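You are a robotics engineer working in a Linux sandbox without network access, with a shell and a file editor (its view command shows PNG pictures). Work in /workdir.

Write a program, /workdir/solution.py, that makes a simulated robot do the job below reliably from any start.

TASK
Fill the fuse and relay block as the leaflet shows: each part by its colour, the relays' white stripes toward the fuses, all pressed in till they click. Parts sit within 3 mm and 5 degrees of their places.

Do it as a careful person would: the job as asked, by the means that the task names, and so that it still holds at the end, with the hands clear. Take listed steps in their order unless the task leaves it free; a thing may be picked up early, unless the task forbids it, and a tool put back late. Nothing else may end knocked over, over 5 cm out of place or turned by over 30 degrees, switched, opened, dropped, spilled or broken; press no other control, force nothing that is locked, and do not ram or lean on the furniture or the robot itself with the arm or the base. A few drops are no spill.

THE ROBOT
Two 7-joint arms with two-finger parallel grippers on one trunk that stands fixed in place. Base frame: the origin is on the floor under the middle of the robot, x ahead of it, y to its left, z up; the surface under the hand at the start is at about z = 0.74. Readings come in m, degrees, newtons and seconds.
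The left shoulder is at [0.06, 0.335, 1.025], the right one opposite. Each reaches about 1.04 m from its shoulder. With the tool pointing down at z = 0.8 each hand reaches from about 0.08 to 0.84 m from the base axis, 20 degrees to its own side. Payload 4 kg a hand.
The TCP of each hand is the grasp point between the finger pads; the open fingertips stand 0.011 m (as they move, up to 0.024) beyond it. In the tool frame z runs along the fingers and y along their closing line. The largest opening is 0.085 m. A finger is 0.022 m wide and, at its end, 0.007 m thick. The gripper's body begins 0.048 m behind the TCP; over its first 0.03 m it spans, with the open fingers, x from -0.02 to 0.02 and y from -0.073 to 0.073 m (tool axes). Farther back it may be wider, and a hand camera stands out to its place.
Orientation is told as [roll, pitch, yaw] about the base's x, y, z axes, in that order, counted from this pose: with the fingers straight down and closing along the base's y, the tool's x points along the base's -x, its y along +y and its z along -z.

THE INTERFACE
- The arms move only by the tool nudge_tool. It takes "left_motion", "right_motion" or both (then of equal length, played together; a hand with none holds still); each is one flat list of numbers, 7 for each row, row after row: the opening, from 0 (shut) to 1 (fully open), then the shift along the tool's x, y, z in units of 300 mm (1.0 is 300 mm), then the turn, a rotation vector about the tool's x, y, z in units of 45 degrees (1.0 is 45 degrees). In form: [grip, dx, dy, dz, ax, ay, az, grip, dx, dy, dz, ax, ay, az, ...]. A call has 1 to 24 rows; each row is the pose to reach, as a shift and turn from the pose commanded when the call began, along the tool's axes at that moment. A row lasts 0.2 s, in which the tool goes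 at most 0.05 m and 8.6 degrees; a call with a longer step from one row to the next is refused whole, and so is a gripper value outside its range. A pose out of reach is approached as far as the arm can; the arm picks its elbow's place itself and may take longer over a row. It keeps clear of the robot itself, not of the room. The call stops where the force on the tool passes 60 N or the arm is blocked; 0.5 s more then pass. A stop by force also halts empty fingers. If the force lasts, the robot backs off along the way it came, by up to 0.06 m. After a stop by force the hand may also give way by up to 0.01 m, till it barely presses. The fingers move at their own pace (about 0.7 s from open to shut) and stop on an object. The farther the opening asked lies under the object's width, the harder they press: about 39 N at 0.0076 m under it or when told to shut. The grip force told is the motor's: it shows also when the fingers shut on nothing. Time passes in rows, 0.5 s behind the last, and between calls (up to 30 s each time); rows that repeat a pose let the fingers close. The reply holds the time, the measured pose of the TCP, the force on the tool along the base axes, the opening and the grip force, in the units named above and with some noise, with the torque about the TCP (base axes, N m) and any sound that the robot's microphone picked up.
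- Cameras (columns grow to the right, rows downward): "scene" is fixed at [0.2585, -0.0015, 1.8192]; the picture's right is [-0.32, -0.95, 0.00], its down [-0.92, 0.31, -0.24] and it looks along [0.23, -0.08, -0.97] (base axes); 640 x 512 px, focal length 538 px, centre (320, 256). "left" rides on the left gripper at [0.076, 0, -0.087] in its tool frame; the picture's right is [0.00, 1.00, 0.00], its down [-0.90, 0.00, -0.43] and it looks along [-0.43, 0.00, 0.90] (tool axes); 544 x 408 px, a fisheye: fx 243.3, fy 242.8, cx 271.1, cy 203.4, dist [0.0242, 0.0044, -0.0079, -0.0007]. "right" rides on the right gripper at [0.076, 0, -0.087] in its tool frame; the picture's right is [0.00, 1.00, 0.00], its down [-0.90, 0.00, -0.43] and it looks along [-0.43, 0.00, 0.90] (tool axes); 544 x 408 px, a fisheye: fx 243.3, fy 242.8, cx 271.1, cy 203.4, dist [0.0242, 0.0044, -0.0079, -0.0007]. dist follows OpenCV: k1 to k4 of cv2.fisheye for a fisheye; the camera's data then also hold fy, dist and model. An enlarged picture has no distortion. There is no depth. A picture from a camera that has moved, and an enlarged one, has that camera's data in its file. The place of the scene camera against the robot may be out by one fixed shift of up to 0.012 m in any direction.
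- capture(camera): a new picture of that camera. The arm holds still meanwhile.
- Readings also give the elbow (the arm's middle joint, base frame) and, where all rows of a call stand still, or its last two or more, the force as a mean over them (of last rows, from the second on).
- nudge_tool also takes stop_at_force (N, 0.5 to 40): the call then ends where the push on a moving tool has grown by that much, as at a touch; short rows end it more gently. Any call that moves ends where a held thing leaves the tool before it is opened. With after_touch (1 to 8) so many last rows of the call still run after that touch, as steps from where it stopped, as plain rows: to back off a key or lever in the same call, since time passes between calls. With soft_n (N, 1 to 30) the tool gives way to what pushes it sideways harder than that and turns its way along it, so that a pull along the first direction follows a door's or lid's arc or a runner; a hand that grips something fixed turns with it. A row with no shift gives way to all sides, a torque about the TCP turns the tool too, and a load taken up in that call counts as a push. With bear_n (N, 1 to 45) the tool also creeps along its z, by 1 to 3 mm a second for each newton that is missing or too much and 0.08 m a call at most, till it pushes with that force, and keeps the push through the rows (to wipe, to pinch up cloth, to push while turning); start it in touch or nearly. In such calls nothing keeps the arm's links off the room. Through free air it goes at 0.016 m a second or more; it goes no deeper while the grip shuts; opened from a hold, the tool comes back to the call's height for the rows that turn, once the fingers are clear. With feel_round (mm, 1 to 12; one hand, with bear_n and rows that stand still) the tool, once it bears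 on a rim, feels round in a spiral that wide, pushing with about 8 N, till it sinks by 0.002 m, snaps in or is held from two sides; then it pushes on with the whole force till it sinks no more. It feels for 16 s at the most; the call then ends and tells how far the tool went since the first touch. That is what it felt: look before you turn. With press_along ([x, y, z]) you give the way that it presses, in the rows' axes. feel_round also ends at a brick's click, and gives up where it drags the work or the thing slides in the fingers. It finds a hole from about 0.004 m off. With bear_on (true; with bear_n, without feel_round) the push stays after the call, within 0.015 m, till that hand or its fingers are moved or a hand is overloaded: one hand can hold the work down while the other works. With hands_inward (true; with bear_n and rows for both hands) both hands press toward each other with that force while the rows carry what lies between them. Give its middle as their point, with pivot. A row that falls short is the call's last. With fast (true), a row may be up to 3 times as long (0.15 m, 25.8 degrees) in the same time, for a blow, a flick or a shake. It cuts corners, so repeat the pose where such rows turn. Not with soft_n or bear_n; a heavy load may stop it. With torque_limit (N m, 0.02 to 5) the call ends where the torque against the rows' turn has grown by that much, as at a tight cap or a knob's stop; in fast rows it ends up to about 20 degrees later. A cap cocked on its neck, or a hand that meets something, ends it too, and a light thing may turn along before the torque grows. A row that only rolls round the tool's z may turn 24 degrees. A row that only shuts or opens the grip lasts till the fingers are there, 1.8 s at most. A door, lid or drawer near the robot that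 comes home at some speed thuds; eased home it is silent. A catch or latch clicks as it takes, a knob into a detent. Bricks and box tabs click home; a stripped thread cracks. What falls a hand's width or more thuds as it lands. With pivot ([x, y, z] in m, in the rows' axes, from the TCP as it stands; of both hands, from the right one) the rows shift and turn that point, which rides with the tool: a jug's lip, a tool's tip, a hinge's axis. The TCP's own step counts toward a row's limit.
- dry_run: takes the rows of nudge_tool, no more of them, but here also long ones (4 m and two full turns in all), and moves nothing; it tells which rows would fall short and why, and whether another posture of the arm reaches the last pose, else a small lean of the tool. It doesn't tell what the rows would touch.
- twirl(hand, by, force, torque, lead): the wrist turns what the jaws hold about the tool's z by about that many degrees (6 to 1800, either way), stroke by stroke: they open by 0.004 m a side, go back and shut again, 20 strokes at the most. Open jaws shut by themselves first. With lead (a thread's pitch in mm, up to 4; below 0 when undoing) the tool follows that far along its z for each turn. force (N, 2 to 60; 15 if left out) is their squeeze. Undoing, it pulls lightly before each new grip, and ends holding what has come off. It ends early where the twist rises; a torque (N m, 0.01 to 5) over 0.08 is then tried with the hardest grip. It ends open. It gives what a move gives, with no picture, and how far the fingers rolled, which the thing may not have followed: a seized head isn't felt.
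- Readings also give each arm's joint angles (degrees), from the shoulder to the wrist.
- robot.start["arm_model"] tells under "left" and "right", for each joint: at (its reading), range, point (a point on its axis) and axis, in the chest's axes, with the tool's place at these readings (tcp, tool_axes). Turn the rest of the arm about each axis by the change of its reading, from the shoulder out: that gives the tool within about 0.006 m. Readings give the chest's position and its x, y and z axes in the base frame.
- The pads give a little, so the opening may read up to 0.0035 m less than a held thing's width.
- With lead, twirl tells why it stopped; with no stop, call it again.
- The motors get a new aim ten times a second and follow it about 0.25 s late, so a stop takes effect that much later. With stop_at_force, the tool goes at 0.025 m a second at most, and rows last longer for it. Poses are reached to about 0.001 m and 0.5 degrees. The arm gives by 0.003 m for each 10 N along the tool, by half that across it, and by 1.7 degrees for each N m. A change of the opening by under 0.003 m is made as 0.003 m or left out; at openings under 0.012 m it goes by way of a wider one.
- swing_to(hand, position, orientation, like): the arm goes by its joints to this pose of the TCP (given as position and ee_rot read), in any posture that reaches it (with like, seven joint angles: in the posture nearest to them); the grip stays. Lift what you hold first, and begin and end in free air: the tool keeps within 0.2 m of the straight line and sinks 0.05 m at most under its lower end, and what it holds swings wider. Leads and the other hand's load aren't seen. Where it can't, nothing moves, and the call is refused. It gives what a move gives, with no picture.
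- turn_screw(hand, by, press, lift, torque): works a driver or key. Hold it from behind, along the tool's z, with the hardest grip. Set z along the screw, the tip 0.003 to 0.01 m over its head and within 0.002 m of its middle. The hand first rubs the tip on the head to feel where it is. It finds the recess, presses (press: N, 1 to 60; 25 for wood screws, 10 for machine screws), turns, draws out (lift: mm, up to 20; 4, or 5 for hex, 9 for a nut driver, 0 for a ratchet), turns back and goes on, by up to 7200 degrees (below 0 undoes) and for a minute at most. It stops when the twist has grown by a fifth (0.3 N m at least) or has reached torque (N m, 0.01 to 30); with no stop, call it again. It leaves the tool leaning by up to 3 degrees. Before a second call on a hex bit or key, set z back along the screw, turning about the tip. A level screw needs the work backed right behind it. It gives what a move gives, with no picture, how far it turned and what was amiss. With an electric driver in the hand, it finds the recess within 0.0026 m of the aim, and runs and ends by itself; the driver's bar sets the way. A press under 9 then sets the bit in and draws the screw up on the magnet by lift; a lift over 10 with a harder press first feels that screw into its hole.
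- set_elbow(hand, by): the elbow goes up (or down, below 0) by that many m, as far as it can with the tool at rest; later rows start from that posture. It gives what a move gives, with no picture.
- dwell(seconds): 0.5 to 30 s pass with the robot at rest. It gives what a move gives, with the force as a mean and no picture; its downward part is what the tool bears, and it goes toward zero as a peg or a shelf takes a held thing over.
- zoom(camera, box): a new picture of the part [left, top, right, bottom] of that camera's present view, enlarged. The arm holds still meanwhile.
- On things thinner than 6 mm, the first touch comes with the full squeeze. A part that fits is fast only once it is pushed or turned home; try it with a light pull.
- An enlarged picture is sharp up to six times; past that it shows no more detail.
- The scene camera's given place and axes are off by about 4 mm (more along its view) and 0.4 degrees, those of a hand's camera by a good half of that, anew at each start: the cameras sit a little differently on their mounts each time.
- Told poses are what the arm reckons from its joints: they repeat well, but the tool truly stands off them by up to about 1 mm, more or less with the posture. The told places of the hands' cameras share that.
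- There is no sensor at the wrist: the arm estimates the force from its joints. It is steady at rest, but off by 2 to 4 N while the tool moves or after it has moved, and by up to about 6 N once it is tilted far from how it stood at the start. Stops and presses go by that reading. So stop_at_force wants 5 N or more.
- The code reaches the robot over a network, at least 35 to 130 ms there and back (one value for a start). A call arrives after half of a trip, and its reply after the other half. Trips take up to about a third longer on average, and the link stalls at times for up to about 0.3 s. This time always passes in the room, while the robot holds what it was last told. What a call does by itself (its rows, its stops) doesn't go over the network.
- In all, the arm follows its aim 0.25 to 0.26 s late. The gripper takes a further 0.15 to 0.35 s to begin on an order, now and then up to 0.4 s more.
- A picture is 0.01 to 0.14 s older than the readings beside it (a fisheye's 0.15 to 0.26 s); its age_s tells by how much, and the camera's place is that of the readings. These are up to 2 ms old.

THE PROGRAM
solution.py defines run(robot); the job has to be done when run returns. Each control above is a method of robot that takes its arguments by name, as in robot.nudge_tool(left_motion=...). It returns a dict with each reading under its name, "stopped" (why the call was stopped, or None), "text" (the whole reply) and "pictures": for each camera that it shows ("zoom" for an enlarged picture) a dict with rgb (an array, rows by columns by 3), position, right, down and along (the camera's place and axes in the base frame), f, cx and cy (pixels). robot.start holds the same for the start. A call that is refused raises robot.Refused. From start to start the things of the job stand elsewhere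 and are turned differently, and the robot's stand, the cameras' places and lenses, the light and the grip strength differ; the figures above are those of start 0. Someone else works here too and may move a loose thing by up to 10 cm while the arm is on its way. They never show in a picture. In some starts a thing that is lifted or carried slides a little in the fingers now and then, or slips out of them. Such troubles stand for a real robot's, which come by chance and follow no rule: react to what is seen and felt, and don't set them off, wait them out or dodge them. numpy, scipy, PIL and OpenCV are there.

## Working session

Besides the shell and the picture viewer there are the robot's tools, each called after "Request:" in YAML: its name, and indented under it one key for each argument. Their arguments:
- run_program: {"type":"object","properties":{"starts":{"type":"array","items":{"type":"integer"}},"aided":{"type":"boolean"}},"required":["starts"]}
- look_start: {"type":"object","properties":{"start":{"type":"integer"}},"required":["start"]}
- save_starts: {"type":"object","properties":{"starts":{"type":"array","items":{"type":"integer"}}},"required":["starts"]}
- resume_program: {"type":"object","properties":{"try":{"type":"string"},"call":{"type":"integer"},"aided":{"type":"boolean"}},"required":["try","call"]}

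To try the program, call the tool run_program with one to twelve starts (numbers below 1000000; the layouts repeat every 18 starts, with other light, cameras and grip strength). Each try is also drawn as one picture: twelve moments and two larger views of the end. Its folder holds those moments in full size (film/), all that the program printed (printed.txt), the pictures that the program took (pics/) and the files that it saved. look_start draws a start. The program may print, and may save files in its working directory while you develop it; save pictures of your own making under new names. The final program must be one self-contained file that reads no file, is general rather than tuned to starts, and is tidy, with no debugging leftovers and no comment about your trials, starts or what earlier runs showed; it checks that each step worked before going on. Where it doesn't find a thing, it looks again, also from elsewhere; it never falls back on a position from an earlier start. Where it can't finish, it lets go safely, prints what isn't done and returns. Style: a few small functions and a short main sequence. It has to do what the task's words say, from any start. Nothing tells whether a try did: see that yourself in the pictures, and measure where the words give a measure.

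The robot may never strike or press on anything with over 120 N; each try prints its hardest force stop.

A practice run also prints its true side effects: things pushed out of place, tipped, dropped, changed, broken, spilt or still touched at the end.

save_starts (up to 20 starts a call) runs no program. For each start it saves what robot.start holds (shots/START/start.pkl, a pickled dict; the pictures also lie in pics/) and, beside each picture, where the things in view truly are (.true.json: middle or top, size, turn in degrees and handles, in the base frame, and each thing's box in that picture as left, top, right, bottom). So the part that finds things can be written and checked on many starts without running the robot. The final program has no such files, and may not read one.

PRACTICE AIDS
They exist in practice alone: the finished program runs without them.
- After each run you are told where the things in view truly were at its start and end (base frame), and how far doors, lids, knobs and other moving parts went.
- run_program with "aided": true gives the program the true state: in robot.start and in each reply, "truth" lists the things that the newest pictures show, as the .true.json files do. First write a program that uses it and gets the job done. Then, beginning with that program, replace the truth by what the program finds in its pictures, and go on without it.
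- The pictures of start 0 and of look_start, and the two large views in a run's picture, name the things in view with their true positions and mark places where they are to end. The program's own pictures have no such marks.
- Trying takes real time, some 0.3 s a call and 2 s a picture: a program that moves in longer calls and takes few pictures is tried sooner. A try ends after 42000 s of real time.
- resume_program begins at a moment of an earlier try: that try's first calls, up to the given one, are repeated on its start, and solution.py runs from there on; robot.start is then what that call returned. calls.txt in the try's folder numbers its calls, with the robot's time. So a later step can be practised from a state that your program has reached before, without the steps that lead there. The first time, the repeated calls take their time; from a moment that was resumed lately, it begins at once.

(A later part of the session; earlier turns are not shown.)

```bash
cd /workdir; cat runs/010_start0/printed.txt; ls runs/010_start0
```

```text
=== relay top
relay seen (array([0.0005, 0.0007, 0.0004]), array([ 0.1023,  0.1097, -0.0959])) 0.83
 off (array([0.0003, 0.0005, 0.0002]), array([ 0.0023,  0.1115, -0.0958])) [-0.2  1.1 -3.2]
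 w 0.0279
lifted in hand [-0.1948  0.0881  0.3144] [-0.0109  0.0124 -0.1288] 0.91 w 0.0279
 bear 10 t 38.5 [0.2 0.6 6.5] [ 0.1 -0.2  0.3] [-3.6  1.4  8. ] {}
 bear 20 t 40.3 [0.4 0.5 4. ] [ 0.  -0.3  0.3] [-7.6  4.4 18.7] {}
 bear 30 t 42.0 [0.4 0.5 4.1] [ 0.  -0.4  0.3] [-11.9   7.2  29.9] {}
 bear 40 t 43.8 [ 0.4  0.4 -0.3] [-0.1 -0.3  0.3] [-14.7  11.7  40.2] {'heard': 'snap'}
 bear 45 t 45.6 [ 0.6 -0.2 -2.5] [-0.3 -0.3  0.2] [-17.6  14.2  44.1] {}
end in hand [ 0.8647 -0.3384 -2.5301] [ 0.4272  0.5416 -0.158 ] 0.89 w 0.0279
{'name': 'grey cube relay', 'centre': [0.641, -0.056, 0.793], 'size': [0.028, 0.028, 0.038], 'yaw': -90.0, 'tilt': 0, 'foot_top_z': [0.774, 0.812]}
=== plug
plug seen (array([ 0.0001, -0.0001,  0.0004]), array([-0.1457,  0.0737,  0.0778])) 0.77
 off (array([ 0.0004,  0.0003, -0.0005]), array([ 0.296 , -0.4566,  0.0728])) [ 0.6 -2.1 -1.3]
 w 0.0361
lifted in hand [ 0.1388  0.4888 -0.4094] [-0.0984  0.061  -0.0864] 0.75 w 0.0361
 in hand [-0.1082 -0.2143  0.6509] [-0.1723 -0.0603 -0.0861] 0.86 w 0.0361
 push 0.005 t 97.4 [-0.   0.5 10.3] [-0.1 -0.1 -0. ] [ 0.4 -1.6  2. ] {}
 push 0.005 t 99.0 [0.3 0.2 9.5] [-0.3 -0.2 -0.1] [-0.9  0.   7.5] {}
 push 0.005 t 100.5 [-0.1 -0.   5.9] [-0.4 -0.1 -0. ] [-2.2  1.1  9.9] {}
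 push 0.005 t 102.1 [-0.2  0.1  5.8] [-0.5 -0.1 -0.1] [-4.2  3.  15.5] {}
 push 0.005 t 103.6 [-0.2  0.2  2.2] [-0.6 -0.2 -0.1] [-5.6  3.5 17.1] {}
 push 0.005 t 105.2 [-0.1  0.2 -0.1] [-0.7  0.  -0.2] [-6.2  4.8 20.3] {'heard': 'snap'}
end in hand [-0.2137  0.7546 -0.0043] [-0.0209  0.1148 -0.0732] 0.61 w 0.0361
plug at (array([ 0.0002,  0.0007, -0.0001]), array([ 0.244 ,  0.0779, -0.0933]))
=== blade
blade seen (array([ 0.0008, -0.001 ,  0.    ]), array([0.1059, 0.1067, 0.1894])) 0.77
 off (array([-0.0001,  0.0002, -0.001 ]), array([-0.0838,  0.0545, -0.3105])) [-0.3 -1.2  0.4]
 w 0.0288
lifted in hand [-0.3245  0.4337 -0.7861] [ 0.0704  0.2532 -1.0556] 0.83 w 0.0288
[-0.2  1.7  2.1]
blade seen (array([0.0005, 0.0014, 0.0004]), array([ 0.2366, -0.0041, -0.1489])) 0.9
 off (array([ 0.0003, -0.0006, -0.0001]), array([0.0004, 0.106 , 0.3207])) [ 0.4 -0.2  0.2]
 w 0.0284
lifted in hand [-0.0346  0.0841  0.2842] [ 0.0899  0.0758 -0.0259] 0.83 w 0.0284
it found no way there; nothing moved
 in hand [ 0.1624 -0.2199 -0.504 ] [-0.0448 -0.0394 -0.0004] 0.85 w 0.0284
 push 0.005 t 195.7 [ 0.1  0.7 12. ] [ 0.1 -0.2  0.3] [-2.5 -1.1  5.6] {}
 push 0.005 t 197.3 [ 0.1  0.6 11.9] [ 0.4 -0.4  0.4] [-4.6 -2.3 11.8] {}
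 push 0.004 t 198.8 [ 0.2  0.4 11.9] [ 0.7 -0.3  0.4] [-6.6 -3.4 18.4] {}
 push 0.004 t 200.4 [ 0.2  0.2 11.8] [ 1.  -0.4  0.5] [-6.5 -4.4 24.6] {}
 push 0.004 t 201.9 [ 0.3  0.1 11.7] [ 1.3 -0.4  0.6] [-8.5 -5.4 31.3] {}
end in hand [-3.8263 -0.0119  3.0841] [-0.3049 -0.0005 -0.1404] 0.72 w 0.0284
{'name': 'blue blade fuse', 'centre': [0.586, -0.164, 0.789], 'size': [0.009, 0.028, 0.034], 'yaw': 90.0, 'tilt': 90, 'foot_top_z': [0.785, 0.794]}
 push 0.03 t 214.3 [ 0.1  0.1 11. ] [ 0.2  0.1 -0.1] [ 0.  -1.2  0.4] {}
 bear 15 t 216.0 [1.3 0.3 8.4] [ 0.1 -0.2 -0.1] [-2.8 -0.8 15.2] {}
 bear 25 t 217.8 [1.3 0.3 8.3] [-0.  -0.3 -0.1] [-6.5 -2.1 25.3] {}
 bear 35 t 219.6 [1.5 0.4 8.2] [-0.1 -0.4 -0.2] [-9.9 -3.  35.5] {}
 bear 45 t 221.3 [2.2 0.3 8.3] [-0.2 -0.6 -0.3] [-11.5  -4.   45.1] {}
{'name': 'blue blade fuse', 'centre': [0.587, -0.164, 0.789], 'size': [0.009, 0.028, 0.034], 'yaw': 90.0, 'tilt': 90, 'foot_top_z': [0.785, 0.794]}
=== cartridge
cartridge seen (array([-0.0002, -0.0002, -0.0002]), array([0.1394, 0.0106, 0.5172])) 0.93
 off (array([-0.0002, -0.0002,  0.0001]), array([0.1976, 0.1047, 0.317 ])) [0.5 0.5 0.3]
 w 0.018
lifted in hand [ 0.0566 -0.0422 -0.2108] [ 0.0116 -0.8392  0.0644] 0.96 w 0.018
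[-1.8  0.3 -0.2]
cartridge seen (array([0.0003, 0.0016, 0.0001]), array([ 0.1704,  0.0116, -0.0941])) 0.94
 off (array([ 0.0002, -0.0001,  0.0003]), array([ 0.2997, -0.1072, -0.0635])) [-1.5 -1.   0.9]
 w 0.018
lifted in hand [-0.2309 -0.1356 -0.0169] [-0.1706  0.5223  0.063 ] 0.91 w 0.018
 in hand [-0.1734  0.4125  0.0331] [-0.0683 -0.1256 -0.1273] 0.93 w 0.018
 push 0.005 t 285.7 [ 0.4  0.2 12.4] [-0.1  0.2 -0. ] [-1.6  3.3  0.5] {}
 push 0.005 t 287.3 [0.2 0.4 9.2] [-0.2  0.1 -0.1] [-3.4  2.9  3.7] {}
 push 0.004 t 288.8 [0.2 0.4 7.2] [-0.2 -0.1  0. ] [-4.5  1.6  7.9] {}
 push 0.004 t 290.4 [0.1 0.4 3.6] [-0.2 -0.1  0. ] [-4.4  1.2  7.3] {'heard': 'snap'}
end in hand [-1.246  -0.3531  1.4186] [-0.0522 -0.6724  0.022 ] 0.75 w 0.018
{'name': 'red cartridge fuse', 'centre': [0.531, -0.148, 0.789], 'size': [0.018, 0.015, 0.029], 'yaw': 90.0, 'tilt': 1, 'foot_top_z': [0.774, 0.803]}
 push 0.03 t 300.7 [-0.4 -0.4 18.3] [-0.  -0.1 -0.2] [-0.9  0.4  0.8] {'stopped': "stopped in row 9 (right hand): the force on the tool changed by as much as was asked; the commanded pose now lies on the row's line, as far along as the tool got", 'stopped in row 9 (right hand)': "the force on the tool changed by as much as was asked; the commanded pose now lies on the row's line, as far along as the tool got"}
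 bear 15 t 302.5 [-0.3 -0.4 18. ] [-0.1 -0.2 -0.1] [-4.6 -2.2 15.6] {}
 bear 25 t 304.2 [-0.4 -0.5 17.9] [-0.1 -0.3 -0.1] [-7.  -3.5 25. ] {}
 bear 35 t 306.0 [-0.3 -0.5 17.9] [-0.2 -0.4 -0.1] [-9.7 -5.4 36.6] {}
 bear 45 t 307.8 [-0.3 -0.5 17.8] [-0.2 -0.5 -0.1] [-11.9  -7.1  45.7] {}
{'name': 'red cartridge fuse', 'centre': [0.531, -0.148, 0.789], 'size': [0.018, 0.015, 0.029], 'yaw': 90.0, 'tilt': 0, 'foot_top_z': [0.774, 0.803]}
calls.txt
film
film.png
pics
printed.txt
shots.pkl
solution.py
```

```bash
cd /workdir/dev; cat a_geom.py b_view.py c_arm.py
```

```text
import itertools

import cv2
import numpy as np
from scipy.spatial.transform import Rotation

X, Y, Z = np.eye(3)


# ---------------------------------------------------------------- geometry

def unit(v):
    return v / np.linalg.norm(v, axis=-1, keepdims=True)


def turn(axis, degrees):
    return Rotation.from_rotvec(np.radians(degrees) * np.asarray(axis, float)).as_matrix()


def pose(rotation=np.eye(3), place=(0, 0, 0)):
    T = np.eye(4)
    T[:3, :3], T[:3, 3] = rotation, place
    return T


def inverse(T):
    return pose(T[:3, :3].T, -T[:3, :3].T @ T[:3, 3])


def shifted(T, by):
    return pose(T[:3, :3], T[:3, 3] + by)


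def apply(T, points):
    return points @ T[:3, :3].T + T[:3, 3]


def gap(A, B):
    """Shift (m) and turn (rotation vector, degrees) that take pose A to pose B, in the base axes."""
    return B[:3, 3] - A[:3, 3], Rotation.from_matrix(B[:3, :3] @ A[:3, :3].T).as_rotvec(degrees=True)


def box(x, y, z, paint='body', cut=0.0, cuts='xy xz yz'):
    """A convex solid as (planes, paint). Sides are half sizes or ranges in mm; `cuts` names the chamfered edges."""
    spans = [(-s, s) if np.isscalar(s) else sorted(s) for s in (x, y, z)]
    faces = {(name, sign): np.append(sign * axis, sign * span[sign > 0])
             for name, axis, span in zip('xyz', np.eye(3), spans) for sign in (-1, 1)}
    planes = list(faces.values())
    for pair in cuts.split() if cut else ():
        for a, b in itertools.product((-1, 1), (-1,) if pair.endswith('-') else (-1, 1)):
            planes.append((faces[pair[0], a] + faces[pair[1], b] - [0, 0, 0, cut]) / np.sqrt(2))
    return np.array(planes) * [1, 1, 1, 0.001], paint


def placed(solid, T):
    normals = solid[0][:, :3] @ T[:3, :3].T
    return np.column_stack([normals, solid[0][:, 3] + normals @ T[:3, 3]]), solid[1]


def outside(planes, points):
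    """How far points lie outside a convex solid (a lower bound; below zero inside)."""
    return (points @ planes[:, :3].T - planes[:, 3]).max(-1)


def clip(planes, origins, directions):
    """Where lines enter and leave a convex solid."""
    rate = directions @ planes[:, :3].T
    room = planes[:, 3] - origins @ planes[:, :3].T + 1e-9
    reach = room / np.where(np.abs(rate) < 1e-9, 1e-12, rate)
    leaving = rate > -1e-9
    return np.where(leaving, -np.inf, reach).max(-1), np.where(leaving, reach, np.inf).min(-1)


def edges_of(planes):
    """The edges of a convex solid: both ends and the two faces' normals."""
    i, j = np.triu_indices(len(planes), 1)
    meet = np.abs((planes[i, :3] * planes[j, :3]).sum(1)) < 0.999
    a, b = planes[i[meet]], planes[j[meet]]
    along = unit(np.cross(a[:, :3], b[:, :3]))
    heights = np.column_stack([a[:, 3], b[:, 3], np.zeros(len(a))])
    origin = np.linalg.solve(np.stack([a[:, :3], b[:, :3], along], 1), heights[..., None])[..., 0]
    first, last = clip(planes, origin, along)
    real = last - first > 1e-5
    ends = [origin[real] + t[real, None] * along[real] for t in (first, last)]
    return ends[0], ends[1], a[real, :3], b[real, :3]


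def hidden(solids, points, eye):
    rays = eye - points
    blocked = np.zeros(len(points), bool)
    for planes, _ in solids:
        first, last = clip(planes, points, rays)
        blocked |= (np.minimum(last, 1) - np.maximum(first, 0)) * np.linalg.norm(rays, axis=1) > 5e-5
    return blocked


class Shape:
    """A union of convex solids, with points sampled along its edges."""

    def __init__(self, solids, step=0.0015, counts=None):
        self.solids = solids
        found = [edges_of(planes) for planes, _ in solids]
        owner = np.concatenate([np.full(len(e[0]), k) for k, e in enumerate(found)])
        a, b, n1, n2 = (np.concatenate(column) for column in zip(*found))
        self.corners = np.concatenate([a, b])
        self.counts = (np.linalg.norm(b - a, axis=1) / step - 0.4).astype(int).clip(0) if counts is None else counts
        self.edge = np.repeat(np.arange(len(a)), self.counts)
        share = np.concatenate([(np.arange(n) + 1) / (n + 1) for n in self.counts])
        self.points = a[self.edge] + share[:, None] * (b - a)[self.edge]
        self.tangents = unit(b - a)[self.edge]
        self.normals = n1[self.edge], n2[self.edge]
        self.owner = owner[self.edge]

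    def seen_from(self, eye):
        """The edge points that show from a place in the shape's frame, and which of them are on an outline."""
        rays = unit(eye - self.points)
        facing = [(n * rays).sum(1) > 0.03 for n in self.normals]
        index = np.flatnonzero(facing[0] | facing[1])
        index = index[~hidden(self.solids, self.points[index], eye)]
        return index, (facing[0] != facing[1])[index]


# ---------------------------------------------------------------- pictures

class View:
    """An undistorted picture with its camera's pose (x right, y down, z along)."""

    def __init__(self, picture, mount=np.eye(4)):
        axes = np.column_stack([picture[name] for name in ('right', 'down', 'along')])
        self.pose = pose(Rotation.from_matrix(axes).as_matrix(), picture['position']) @ mount
        self.eye = self.pose[:3, 3]
        self.f, self.centre = picture['f'], np.array([picture['cx'], picture['cy']]) - 0.5
        self.rgb = picture['rgb']
        self.size = np.array(self.rgb.shape[1::-1])
        self.tone = np.log(cv2.GaussianBlur(self.rgb.astype(np.float32), (0, 0), 0.8) + 25)
        self.blockers = []

    def project(self, points):
        local = (points - self.eye) @ self.pose[:3, :3]
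        return self.centre + self.f * local[..., :2] / np.maximum(local[..., 2:], 1e-3)

    def rays(self, pixels):
        flat = (pixels - self.centre) / self.f
        return unit(np.concatenate([flat, np.ones_like(flat[..., :1])], -1) @ self.pose[:3, :3].T)

    def scale(self, points):
        """Pixels for a metre at these points."""
        return self.f / np.maximum((points - self.eye) @ self.pose[:3, 2], 1e-3)

    def shows(self, points, border=3):
        pixels = self.project(points)
        inside = ((pixels > border) & (pixels < self.size - 1 - border)).all(-1)
        return inside & ~hidden(self.blockers, points, self.eye)


def sample(image, pixels):
    flat = pixels.reshape(len(pixels), -1, 2).astype(np.float32)
    values = cv2.remap(image, flat, None, cv2.INTER_LINEAR, borderMode=cv2.BORDER_REPLICATE)
    return values.reshape(pixels.shape[:-1] + image.shape[2:])


def find_edges(view, points, tangents, reach):
    """Searches across model edges for steps in colour.

    Gives the way across each edge, the step's distance along it (m) and how clear it is (0 to 1)."""
    pixels, scale = view.project(points), view.scale(points)
    along = unit(view.project(points + 1e-4 * tangents) - pixels + 1e-9)
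    across = along[:, ::-1] * [-1, 1]
    half = int(2.5 * reach * np.median(scale)) + 4
    steps = np.arange(-half, half + 1)
    grid = (pixels[:, None, None] + steps[:, None, None] * across[:, None, None]
            + np.array([-3, -1.5, 0, 1.5, 3])[:, None] * along[:, None, None])
    profile = sample(view.tone, grid).mean(2)
    slope = np.linalg.norm(profile[:, 2:] - profile[:, :-2], axis=2)
    before, peak, after = slope[:, :-2], slope[:, 1:-1], slope[:, 2:]
    place = (steps[2:-2] + 0.5 * (after - before) / np.maximum(2 * peak - before - after, 1e-6)) / scale[:, None]
    clear = np.where((peak >= before) & (peak > after), peak ** 2 / (peak ** 2 + 0.07 ** 2), 0)
    best = (clear * np.exp(-0.5 * (place / reach) ** 2)).argmax(1)[:, None]
    offset, clear = (np.take_along_axis(a, best, 1)[:, 0] for a in (place, clear))
    ways = across @ view.pose[:3, :2].T
    ways -= ((across * (pixels - view.centre)).sum(1) / view.f)[:, None] * view.pose[:3, 2]
    return ways, np.where(clear > 0, offset, 0), clear


def fit(shape, T, views, reaches, slack=(0.01,) * 3 + (20,) * 3, axes=np.eye(3)):
    """Moves a shape onto its edges in the pictures. `slack` is how far it may go along and about `axes` (m, degrees)."""
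    start, count = T, len(views)
    lever = np.kron(np.eye(2), axes.T) / np.append(slack[:3], np.radians(slack[3:]))[:, None]
    for reach in reaches:
        shift, twist = gap(T, start)
        normal = np.diag(np.append(np.zeros(6), np.full(3 * count, (0.0002 if count > 1 else 1e-6) ** -2)))
        normal[:6, :6] = lever.T @ lever
        pull = np.append(normal[:6, :6] @ np.append(shift, np.radians(twist)), np.zeros(3 * count))
        for k, view in enumerate(views):
            points, outline, ways, offset, clear = match(shape, T, view, reach)
            rows = np.zeros((len(points), len(pull)))
            rows[:, :3] = rows[:, 6 + 3 * k:9 + 3 * k] = ways
            rows[:, 3:6] = np.cross(points - T[:3, 3], ways)
            weight = clear * np.where(outline, 1, 0.5) / (1 + (offset / reach / 0.6) ** 2) / (0.0001 + reach / 2) ** 2
            normal += rows.T @ (rows * weight[:, None])
            pull += rows.T @ (weight * offset)
        step = np.linalg.solve(normal, pull)
        T = pose(Rotation.from_rotvec(step[3:6]).as_matrix() @ T[:3, :3], T[:3, 3] + step[:3])
    return T


def match(shape, T, view, reach):
    index, outline = shape.seen_from(apply(inverse(T), view.eye))
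    shown = view.shows(apply(T, shape.points[index]))
    points = apply(T, shape.points[index[shown]])
    if not len(points):
        return points, np.zeros(0, bool), points, np.zeros(0), np.zeros(0)
    return points, outline[shown], *find_edges(view, points, shape.tangents[index[shown]] @ T[:3, :3].T, reach)


def agreement(shape, T, views, reach=0.0004):
    """The share of the shape's visible outline that lies on edges in the pictures."""
    found = [match(shape, T, view, reach) for view in views]
    marks = np.concatenate([(clear * np.exp(-0.5 * (offset / reach) ** 2))[outline] for _, outline, _, offset, clear in found])
    return marks.sum() / max(len(marks), 20)


# ---------------------------------------------------------------- the arms

POINTING_DOWN = np.diag([-1.0, 1.0, -1.0])
LENS = np.array([0.076, 0.0, -0.087])
WIDEST = 0.0852


def spin(axis, angles):
    return Rotation.from_rotvec(np.outer(angles, axis)).as_matrix()


class Chain:
    """The kinematics of one arm."""

    def __init__(self, model, chest):
        self.at, self.limits = np.array(model['at']), np.array(model['range'])
        self.points, self.axes = apply(chest, np.array(model['point'])), np.array(model['axis']) @ chest[:3, :3].T
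        self.tool = chest @ pose(np.array(model['tool_axes']).T, model['tcp'])
        joints, upright = self.forward(np.zeros((1, 7)))
        self.shoulder = joints[0, 1]
        self.lengths = np.diff(np.append(joints[0, 1::2, 2], upright[0, 2, 3]))
        self.upright = upright[0, :3, :3]
        self.side = -np.sign(self.axes[0, 2])

    def forward(self, angles):
        """The joints' places and the tool's pose for each row of joint angles."""
        T, joints = np.tile(np.eye(4), (len(angles), 1, 1)), []
        for point, axis, change in zip(self.points, self.axes, np.radians(angles - self.at).T):
            joints.append(T[:, :3, :3] @ point + T[:, :3, 3])
            link = np.tile(np.eye(4), (len(angles), 1, 1))
            link[:, :3, :3] = spin(unit(axis), change)
            link[:, :3, 3] = point - link[:, :3, :3] @ point
            T = T @ link
        return np.stack(joints, 1), T @ self.tool

    def postures(self, T):
        """Joint angles that reach a pose, one row for each swivel of the elbow, and how awkward each is."""
        upper, fore, hand = self.lengths
        span = T[:3, 3] - hand * T[:3, 2] - self.shoulder
        distance, line = np.linalg.norm(span), unit(span)
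        foot = (upper ** 2 - fore ** 2 + distance ** 2) / (2 * distance)
        swivel = np.arange(-70, 71, 5)
        if abs(foot) >= upper:
            return np.zeros((len(swivel), 7)), np.full(len(swivel), np.inf)
        elbow = foot * line + np.sqrt(upper ** 2 - foot ** 2) * spin(line, np.radians(swivel)) @ unit(Z - line[2] * line)
        R, angles = np.tile(np.eye(3), (len(swivel), 1, 1)), []
        for link in (elbow, span - elbow, np.tile(T[:3, 2], (len(swivel), 1))):
            x, y, z = np.einsum('nji,nj->in', R, unit(link))
            angles += [np.arctan2(y, x), np.arccos(z.clip(-1, 1))]
            R = R @ spin(Z, angles[-2]) @ spin(Y, angles[-1])
        roll = R.transpose(0, 2, 1) @ T[:3, :3] @ self.upright.T
        angles.append(np.arctan2(roll[:, 1, 0], roll[:, 0, 0]))
        angles = np.degrees(angles).T * [-self.side, 1, self.side, 1, self.side, 1, self.side]
        room = np.minimum(angles - self.limits[:, 0], self.limits[:, 1] - angles)
        room = np.column_stack([room[:, 3] * 1.5, angles[:, [3, 5]] - 12, np.delete(room, 3, 1)])
        cost = (swivel / 60) ** 2 + ((1 - room / 30).clip(0) ** 2).sum(1) * 2
        return angles, np.where(room.min(1) > 7, cost, np.inf)

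    def posture(self, poses, near=None):
        """The best joint angles at the first pose from which the others are reached in a line, and their cost."""
        angles, cost = self.postures(poses[0])
        before = angles
        for T in poses[1:]:
            after, more = self.postures(T)
            cost = np.where(np.abs(after - before).max(1) < 70, np.maximum(cost, more), np.inf)
            before = after
        best = (cost + (0 if near is None else np.abs(angles - near).sum(1) / 600)).argmin()
        return angles[best], cost[best]


class Arm:
    """One arm with its gripper and camera."""

    def __init__(self, robot, name):
        self.robot, self.name = robot, name
        start = robot.start
        self.chain = Chain(start['arm_model'][name], pose(np.array(start['chest axes']).T, start['chest position']))
        self.lens = start['pictures'][name]
        axes = np.column_stack([self.lens[k] for k in ('right', 'down', 'along')])
        self.read(start)
        self.camera = inverse(self.pose) @ pose(axes, self.lens['position'])
        self.mount = np.eye(4)
        self.opening = WIDEST

    def read(self, reply):
        def reading(what):
            return np.array(reply[f'{self.name}_{what}'])
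        self.pose = pose(Rotation.from_euler('xyz', reading('ee_rot'), degrees=True).as_matrix() @ POINTING_DOWN,
                         reading('position'))
        self.angles, self.force, self.width = reading('joint angles'), reading('contact_force'), reading('grip_width')
        self.reply = reply
        return reply

    def play(self, steps, **options):
        """Runs rows given as (shift, turn) in the base axes."""
        R = self.pose[:3, :3]
        rows = [[self.opening / WIDEST, *(shift @ R / 0.3), *(twist @ R / 45)] for shift, twist in steps]
        return self.read(self.robot.nudge_tool(**{f'{self.name}_motion': np.ravel(rows).tolist()}, **options))

    def move(self, goal, pace=0.04, **options):
        """Goes in a straight line, easing out at the end; gives the reason if it was stopped."""
        while True:
            shift, twist = gap(self.pose, goal)
            count = int(max(np.linalg.norm(shift) / pace, np.linalg.norm(twist) / 8)) + 1
            shares = np.append(np.arange(1, count), [count - 0.3, count, count]) / count
            stopped = self.play([(s * shift, s * twist) for s in shares[:24]], **options)['stopped']
            if stopped or count < 25:
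                return stopped

    def swing(self, goal, angles):
        tilt = Rotation.from_matrix(goal[:3, :3] @ POINTING_DOWN).as_euler('xyz', degrees=True)
        return self.read(self.robot.swing_to(hand=self.name, position=goal[:3, 3].tolist(),
                                             orientation=tilt.tolist(), like=angles.tolist()))['stopped']

    def grip(self, opening):
        self.opening = float(np.clip(opening, 0, WIDEST))
        self.play([(np.zeros(3), np.zeros(3))] * 2)

    def rest(self, seconds=0.5):
        self.read(self.robot.dwell(seconds=seconds))

    def look(self, points):
        """An enlarged picture that frames these points."""
        local = apply(inverse(self.pose @ self.camera), points)
        radius = np.hypot(local[:, 0], local[:, 1]) + 1e-9
        angle = np.arctan2(radius, local[:, 2])
        bent = angle * np.polyval(np.append(self.lens['dist'][::-1], 1), angle ** 2)
        pixels = local[:, :2] * (self.lens['f'] * bent / radius)[:, None] + [self.lens['cx'], self.lens['cy']]
        size = self.lens['rgb'].shape[1::-1]
        low, high = np.clip(pixels.min(0), 0, np.subtract(size, 30)), np.clip(pixels.max(0), 30, size)
        reply = self.robot.zoom(camera=self.name, box=[int(v) for v in (*low, *high + 0.99)])
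        return View(reply['pictures']['zoom'], self.mount)
```

```bash
cd /workdir/dev; cat d_models.py x_util.py measure.py mont.py; sed -n '/^def run/,$p' ../solution.py
```

```text
# ---------------------------------------------------------------- the things (sizes in mm)

def around(centre, half):
    return centre - half, centre + half


RELAY_PINS = [(8.4, 0, False), (-7.5, 0, True), (0, 8.4, True), (0, -8.4, True)]
SHAPES = {
    'relay': Shape([box(14, 14, 13.5, cut=1.5),
                    box((-12.2, -7.5), 11.8, (13.5, 13.8), 'white'), box((-4.4, 12.2), 8.8, (13.5, 13.8), 'label'),
                    *[box(around(x, 3.2 if lengthwise else 0.4), around(y, 0.4 if lengthwise else 3.2), (-24.5, -13.5),
                          'brass', 1.2, 'xz-' if lengthwise else 'yz-') for x, y, lengthwise in RELAY_PINS]]),
    'blade': Shape([box(13.5, 3.75, (-11, 8), cut=0.8), box(14.6, 4.65, (7, 11), cut=0.8),
                    box(7, 3.5, (11, 11.3), 'label'),
                    *[box(around(x, 4), 0.4, (-23, -11), 'steel', 1.3, 'xz-') for x in (-8, 8)]]),
    'cartridge': Shape([box(7.55, 9.05, 14.55, cut=1.3, cuts='xz- yz-'), box(4, 6, (14.55, 14.95), 'label')]),
    'plug': Shape([box(18, 10, 13, cut=2), box(11, 6.1, (-25, -13), cut=1.3, cuts='xz- yz-')]),
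}
SOCKETS = {
    'relay': [(56, 92 - 46 * k) for k in range(5)],
    'blade': [(0, 95 - 38 * k) for k in range(6)],
    'cartridge': [(-54, 92 - 46 * k) for k in range(5)],
    'plug': [(40, -143), (-40, -143)],
}


def block_face():
    def patch(x, y, long, wide, layer):
        return box(around(x, long), around(y, wide), (-0.1, 0.01 * layer))
    pads = {'relay': (15, 15), 'blade': (15.1, 6.1), 'cartridge': (13.05, 13.05), 'plug': (15.55, 15.55)}
    solids = [box(85, (-169, 116), (-0.1, 0))]
    solids += [patch(*place, *pads[kind], 1) for kind in SOCKETS for place in SOCKETS[kind]]
    solids += [patch(x + dx, y + dy, *((3.8, 1.3) if lengthwise else (1.3, 3.8)), 2)
               for x, y in SOCKETS['relay'] for dx, dy, lengthwise in RELAY_PINS]
    solids += [patch(x + dx, y, 4.7, 1.3, 2) for x, y in SOCKETS['blade'] for dx in (-8, 8)]
    return Shape(solids, step=0.003)


BLOCK_FACE = block_face()
OPEN_PADS = Shape([solid for side in (-1, 1) for solid in (
    box(11, (43.1 * side, 44.47 * side), (-26.05, 11.33)),
    box((10.7, 11), (44.47 * side, 49.77 * side), (-26.05, 11.33)))])


def tip_reach(width):
    """How far the fingertips stand beyond the TCP at an opening (m)."""
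    return 0.024 - 0.057 + np.sqrt(0.057 ** 2 - (width / 2 - 0.0063) ** 2)


def finger_solids(width):
    half, tip = 500 * width, 1000 * tip_reach(width)
    return [box(x, (side * (half + y[0]), side * (half + y[1])), (tip + z[0], tip + z[1]))
            for x, y, z in [(11, (0, 7.5), (-37.5, 0)), (7.5, (7.5, 14.5), (-38, -4)), (14, (0, 32), (-60, -37))]
            for side in (-1, 1)]


def calibrate(arm):
    """Finds how the camera truly sits, from where the open fingers show in it."""
    arm.grip(WIDEST)
    arm.rest()
    arm.mount = np.eye(4)
    corners = OPEN_PADS.corners
    views = [arm.look(apply(arm.pose, np.vstack([corners[corners[:, 1] * side > 0] + d for d in (0.005, -0.005)])))
             for side in (-1, 1)]
    camera = views[0].pose
    seen = fit(OPEN_PADS, arm.pose, views, [0.002] * 3 + [0.001] * 3 + [0.0004] * 4, (0.003,) * 3 + (0.1,) * 3)
    arm.mount = inverse(camera) @ arm.pose @ inverse(seen) @ camera
    return agreement(OPEN_PADS, seen, views)

import pickle, time
np.set_printoptions(precision=4, suppress=True, linewidth=200)
def tool(yaw, tilt, place=(0,0,0)): return pose(turn(Z,yaw)@turn(Y,-tilt)@POINTING_DOWN, place)
def hop(A, T, safe=0.92):
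    if A.pose[2,3]<safe-.002: A.move(shifted(A.pose,Z*(safe-A.pose[2,3])))
    H=shifted(T,Z*max(0,safe-T[2,3]))
    q,c=A.chain.posture([H,T],A.angles)
    if not np.isfinite(c): print('no posture'); return False
    try: A.swing(H,q)
    except A.robot.Refused as e: print(e); return False
    A.move(T); return True
def aim_at(P,yaw,tilt,dist,off):
    T=tool(yaw,tilt); R=T[:3,:3]; a=np.radians(off)
    return shifted(T,np.array(P)-R@np.array([-np.sin(a),0,np.cos(a)])*dist-R@LENS)
def ball(P,r): return np.array(P)+r*np.vstack([np.eye(3),-np.eye(3)])
class Spy:
    def __init__(s,robot): s.robot=robot; s.start=robot.start; s.Refused=robot.Refused; s.last=None
    def __getattr__(s,n):
        def f(**k):
            r=getattr(s.robot,n)(**k)
            if n=='zoom': s.last=r['pictures']['zoom']
            return r
        return f
SAVE=[]
def note(tag,**k): SAVE.append((tag,k)); pickle.dump(SAVE,open('shots.pkl','wb'))
def pic(v): return dict(rgb=v.rgb,pose=v.pose,f=v.f,centre=v.centre)
def extra(r): return {k:v for k,v in r.items() if not k.startswith(('left','right','chest')) and k not in('time','text','truth','pictures') and v is not None}
def truth(r,name,near):
    ts=[t for t in r.get('truth',[]) if t['name'].startswith(name)]
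    return min(ts,key=lambda t:np.linalg.norm(np.subtract(t['centre'],near))) if ts else None
def lie(az,up,P):
    u=turn(Z,az)@X
    R=np.column_stack([Z*np.sign(up),np.cross(u,Z*np.sign(up)),u]) if abs(up)==1 else np.column_stack([np.cross(Z*np.sign(up),u),Z*np.sign(up),u])
    return pose(R,P)
def in_hand(A,kind,H,tag=''):
    A.rest(); T=A.pose@H; v=A.look(ball(T[:3,3],.03)); v.blockers=[placed(s,A.pose) for s in finger_solids(A.width-.001)]
    T2=fit(SHAPES[kind],T,[v],[.0015]*3+[.0008]*3+[.0004]*3,(.004,.001,.004,1,8,1),A.pose[:3,:3])
    s,t=gap(T,T2); print(tag,'in hand',s@A.pose[:3,:3]*1e3,t@A.pose[:3,:3],round(agreement(SHAPES[kind],T2,[v]),2),'w',A.width)
    note('hand',kind=kind,view=pic(v),T=T2,T0=T,tool=A.pose,w=A.width)
    return inverse(A.pose)@T2
def descend(A,H,B,n,step=.001,fmax=25,zs=0):
    A.rest(); f0=A.force.copy(); log=[]
    for k in range(n):
        r=A.play([(-Z*step,np.zeros(3))]*3)
        p=apply(inverse(B),(A.pose@H)[:3,3])*1e3; f=A.force-f0
        log.append('%.1f,%.1f,%.1f:%.0f,%.0f,%.0f%s'%(p[0],p[1],p[2]-zs,*f,extra(r) or ''))
        if f[2]>fmax or r['stopped']: break
    print(' | '.join(log))
def slant(T,alpha,ua,na,w):
    """tool pose on a lying part; lowest finger corner at ua along the axis from the origin and at height na (abs z)"""
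    u=unit(T[:3,2]*[1,1,0]); a=np.radians(alpha)
    z=-(np.cos(a)*Z+np.sin(a)*u); x=np.sin(a)*Z-np.cos(a)*u
    c=T[:3,3]+ua*u; c[2]=na
    return pose(np.column_stack([x,np.cross(z,x),z]),c+.011*x-tip_reach(w)*z)
def close_look(A,kind,T,slack=(.01,.01,.0005,.3,.3,8)):
    A.rest(); v=A.look(ball(T[:3,3],.035)); v.blockers=[placed(s,A.pose) for s in finger_solids(A.width)]
    T2=fit(SHAPES[kind],T,[v],[.003]*3+[.002]*2+[.001]*2+[.0004]*3,slack); print(kind,'seen',gap(T,T2),round(agreement(SHAPES[kind],T2,[v]),2))
    note('part',kind=kind,view=pic(v),T=T2); return T2
def take(A,kind,T,make,w):
    A.grip(w+.012); hop(A,shifted(make(T),Z*.03-make(T)[:3,2]*.03)); T=close_look(A,kind,T)
    G=make(T); A.move(shifted(G,Z*.015)); A.move(G,pace=.01); print(' off',gap(A.pose,G),A.force); A.grip(0); H=inverse(A.pose)@T; print(' w',A.width)
    A.move(shifted(A.pose,Z*.05)); return in_hand(A,kind,H,'lifted')
def bear(A,H,S,n,rows=6,**k):
    r=A.play([(np.zeros(3),np.zeros(3))]*rows,bear_n=n,press_along=(-Z@A.pose[:3,:3]).tolist(),**k)
    s,t=gap(S,A.pose@H); print(' bear',n,'t',r['time'],(s*1e3).round(1),t.round(1),A.force,extra(r)); return r
def push(A,H,S,d,pace=.002,**k):
    st=A.move(shifted(A.pose,-Z*d),pace=pace,**k); r=A.reply
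    s,t=gap(S,A.pose@H); print(' push',d,'t',r['time'],(s*1e3).round(1),t.round(1),A.force,extra(r)); return r
def seat(B,kind,k,z,yaw=0): return B@pose(turn(Z,yaw),[*np.array(SOCKETS[kind][k])/1e3,z])
"""dev: bundle fit of dims / poses / camera mount"""
import pickle
exec(open('/workdir/dev/a_geom.py').read()); exec(open('/workdir/dev/b_view.py').read())
from mont import mont
def T6(v): return pose(Rotation.from_rotvec(v[3:]).as_matrix(), v[:3])
def draw(view, shape, T, col=(255,255,0), im=None, gain=1.3):
    im=np.clip(view.rgb*gain,0,255).astype('uint8') if im is None else im
    i,o=shape.seen_from(apply(inverse(T),view.eye))
    P=apply(T,shape.points[i]); ok=view.shows(P)
    for (u,v),s in zip(view.project(P)[ok],o[ok]): cv2.circle(im,(int(round(u*8)),int(round(v*8))),8,col if s else (0,255,255),-1,cv2.LINE_AA,3)
    return im
def bundle2(x, x0, sig, build, obs, reaches, verbose=True):
    """x0: dict name->value, sig: prior sigma; obs: list of (picture, shapekey, fn(x)->(mount, T)); build(key,x)->solids"""
    names=list(x0); x=dict(x)
    for reach in reaches:
        keys={o[1] for o in obs}
        shapes={k:Shape(build(k,x)) for k in keys}
        alt={}
        for n in names:
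            for k in keys:
                if n.startswith(k+'.') and sig[n]>2e-3:
                    alt[n,k]=Shape(build(k,{**x,n:x[n]+1e-3*sig[n]}),counts=shapes[k].counts)
        H=np.diag([1/sig[n]**2 for n in names]); g=np.array([(x0[n]-x[n])/sig[n]**2 for n in names]); res=[]
        for pic,k,fn in obs:
            M,T=fn(x); v=View(pic,M); sh=shapes[k]
            i,o=sh.seen_from(apply(inverse(T),v.eye)); P=apply(T,sh.points[i]); ok=v.shows(P); i,o,P=i[ok],o[ok],P[ok]
            if len(i)<5: continue
            ways,off,cl=find_edges(v,P,sh.tangents[i]@T[:3,:3].T,reach)
            w=cl*np.where(o,1,.6)/(1+(off/(0.6*reach))**2)/(0.0002)**2
            J=np.zeros((len(i),len(names))); told=v.pose@inverse(M)
            for c,n in enumerate(names):
                M2,T2=fn({**x,n:x[n]+1e-3*sig[n]})
                if (n,k) not in alt and (M2==M).all() and (T2==T).all(): continue
                P2=apply(v.pose@inverse(told@M2)@T2,alt.get((n,k),sh).points[i])
                J[:,c]=((P2-P)*ways).sum(1)/(1e-3*sig[n])
            H+=J.T@(J*w[:,None]); g+=J.T@(w*off); res.append(np.median(np.abs(off[cl>.3]))*1e3)
        d=np.linalg.solve(H,g)
        for n,e in zip(names,d): x[n]+=e
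    if verbose: print(np.round(res,2))
    return x, dict(zip(names,np.sqrt(np.diag(np.linalg.inv(H)))))
exec(open('/workdir/dev/c_arm.py').read()); exec(open('/workdir/dev/d_models.py').read())
def V(p):
    P=p['pose']; return View(dict(rgb=p['rgb'],right=P[:3,0],down=P[:3,1],along=P[:3,2],position=P[:3,3],f=p['f'],cx=p['centre'][0]+.5,cy=p['centre'][1]+.5))
def load(run):
    import glob; return pickle.load(open(glob.glob(f'/workdir/runs/{run:03d}_*')[0]+'/shots.pkl','rb'))
import cv2,numpy as np
def mont(ims,name='/workdir/pics/z0.png',cols=4,size=None,gain=1.0,labels=None):
    out=[]
    for i,im in enumerate(ims):
        im=np.clip(im[:,:,::-1]*gain,0,255).astype('uint8') if im.ndim==3 else cv2.cvtColor(np.clip(im*gain,0,255).astype('uint8'),cv2.COLOR_GRAY2BGR)
        if size: im=cv2.resize(im,(size,int(size*im.shape[0]/im.shape[1])),interpolation=cv2.INTER_AREA)
        im=np.ascontiguousarray(im)
        cv2.putText(im,str(labels[i] if labels else i),(3,16),0,.5,(0,255,255),1); out.append(im)
    h=max(x.shape[0] for x in out); w=max(x.shape[1] for x in out)
    out=[cv2.copyMakeBorder(x,0,h-x.shape[0],0,w-x.shape[1],0) for x in out]
    while len(out)%cols: out.append(out[0]*0)
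    cv2.imwrite(name,np.vstack([np.hstack(out[i:i+cols]) for i in range(0,len(out),cols)]))
def run(robot):
    robot=Spy(robot)
    L,R=Arm(robot,'left'),Arm(robot,'right')
    R.move(tool(0,0,[.42,-.38,1.0]))
    B=pose(place=[.585,-.056,.785])
    A=L
    hop(A,tool(-90,0,[.40,.25,.92])); calibrate(A)
    print('=== relay top')
    H=take(A,'relay',pose(turn(Z,-1),[.591,.19,.7715]),lambda T:T@tool(-90,0,[0,0,.015]),.028)
    S=seat(B,'relay',2,.0135); A.move(shifted(S@inverse(H),Z*.035)); A.move(shifted(S@inverse(H),Z*.013))
    for n in (10,20,30,40,45): bear(A,H,S,n)
    H=in_hand(A,'relay',H,'end'); A.grip(.036); A.move(shifted(A.pose,Z*.08)); print(truth(robot.capture(camera='left'),'',S[:3,3]))
    print('=== plug')
    H=take(A,'plug',lie(75.3,2,[.446,.0985,.75]),lambda T:slant(T,58,.002,.7415,.036),.036)
    S=min([seat(B,'plug',1,.013,y) for y in (0,180)],key=lambda S:(S@inverse(H))[1,2]); hop(A,shifted(S@inverse(H),Z*.035)); H=in_hand(A,'plug',H)
    A.move(shifted(S@inverse(H),Z*.014))
    for d in (.005,.005,.005,.005,.005,.005): 
        push(A,H,S,d,stop_at_force=40)
        if A.force[2]>40: break
    H=in_hand(A,'plug',H,'end'); A.grip(.046); A.move(shifted(A.pose,Z*.08))
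    A.rest(); v=A.look(ball(S[:3,3],.04)); print('plug at',gap(S,fit(SHAPES['plug'],S,[v],[.003]*3+[.001]*3+[.0004]*3,(.001,.001,.01,1,1,1)))); note('part',kind='plug',view=pic(v),T=S)
    hop(A,tool(-90,0,[.40,.35,.95]))
    A=R
    hop(A,tool(90,0,[.36,-.25,.92])); calibrate(A)
    for kind,T,w,h,k,zs,ua in (('blade',lie(-33.4,2,[.4651,-.1742,.7443]),.028,.7443,5,.011,.003),('cartridge',lie(-89,1,[.479,-.37,.7655]),.018,.7475,4,0,.010)):
        print('===',kind)
        az=np.degrees(np.arctan2(T[1,2],T[0,2]))
        def top(T):
            az=np.degrees(np.arctan2(T[1,2],T[0,2])); return tool(az+180,0,[*T[:2,3],T[2,3]-(h-.74)+.0015+tip_reach(w)])
        H=take(A,kind,T,top,w)
        P=pose(turn(Z,-90-az)@T[:3,:3],[.36,-.15,h]); hop(A,shifted(P@inverse(H),Z*.01)); A.move(shifted(P@inverse(H),Z*.0007),pace=.005); print(A.force); A.grip(w+.01); A.move(shifted(A.pose,Z*.05))
        H=take(A,kind,P,lambda T:slant(T,58,ua,.7408,w),w)
        S=max([seat(B,kind,k,zs,y) for y in (0,180)],key=lambda S:(S@inverse(H))[1,2]+(S@inverse(H))[0,2]); hop(A,shifted(S@inverse(H),Z*.04)); H=in_hand(A,kind,H)
        A.move(shifted(S@inverse(H),Z*(.014 if kind=='blade' else .017)))
        for d in (.005,.005,.004,.004,.004): 
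            push(A,H,S,d,stop_at_force=30)
            if A.force[2]>25 or (A.pose@[.011,0,.024,1])[2]<.787: break
        H=in_hand(A,kind,H,'end'); A.grip(w+.008); A.move(shifted(A.pose,Z*.05)); print(truth(robot.capture(camera='right'),'',S[:3,3]))
        A.grip(0); G=tool(90 if kind=='blade' else 0,0,S[:3,3]+Z*(.024+.03)); A.move(G); H=pose(place=[0,0,.024]); S2=pose(G[:3,:3],[*S[:2,3],.785])
        push(A,H,S2,.03,stop_at_force=8)
        for n in (15,25,35,45): bear(A,H,S2,n)
        A.move(shifted(A.pose,Z*.05)); print(truth(robot.capture(camera='right'),'',S[:3,3]))
```

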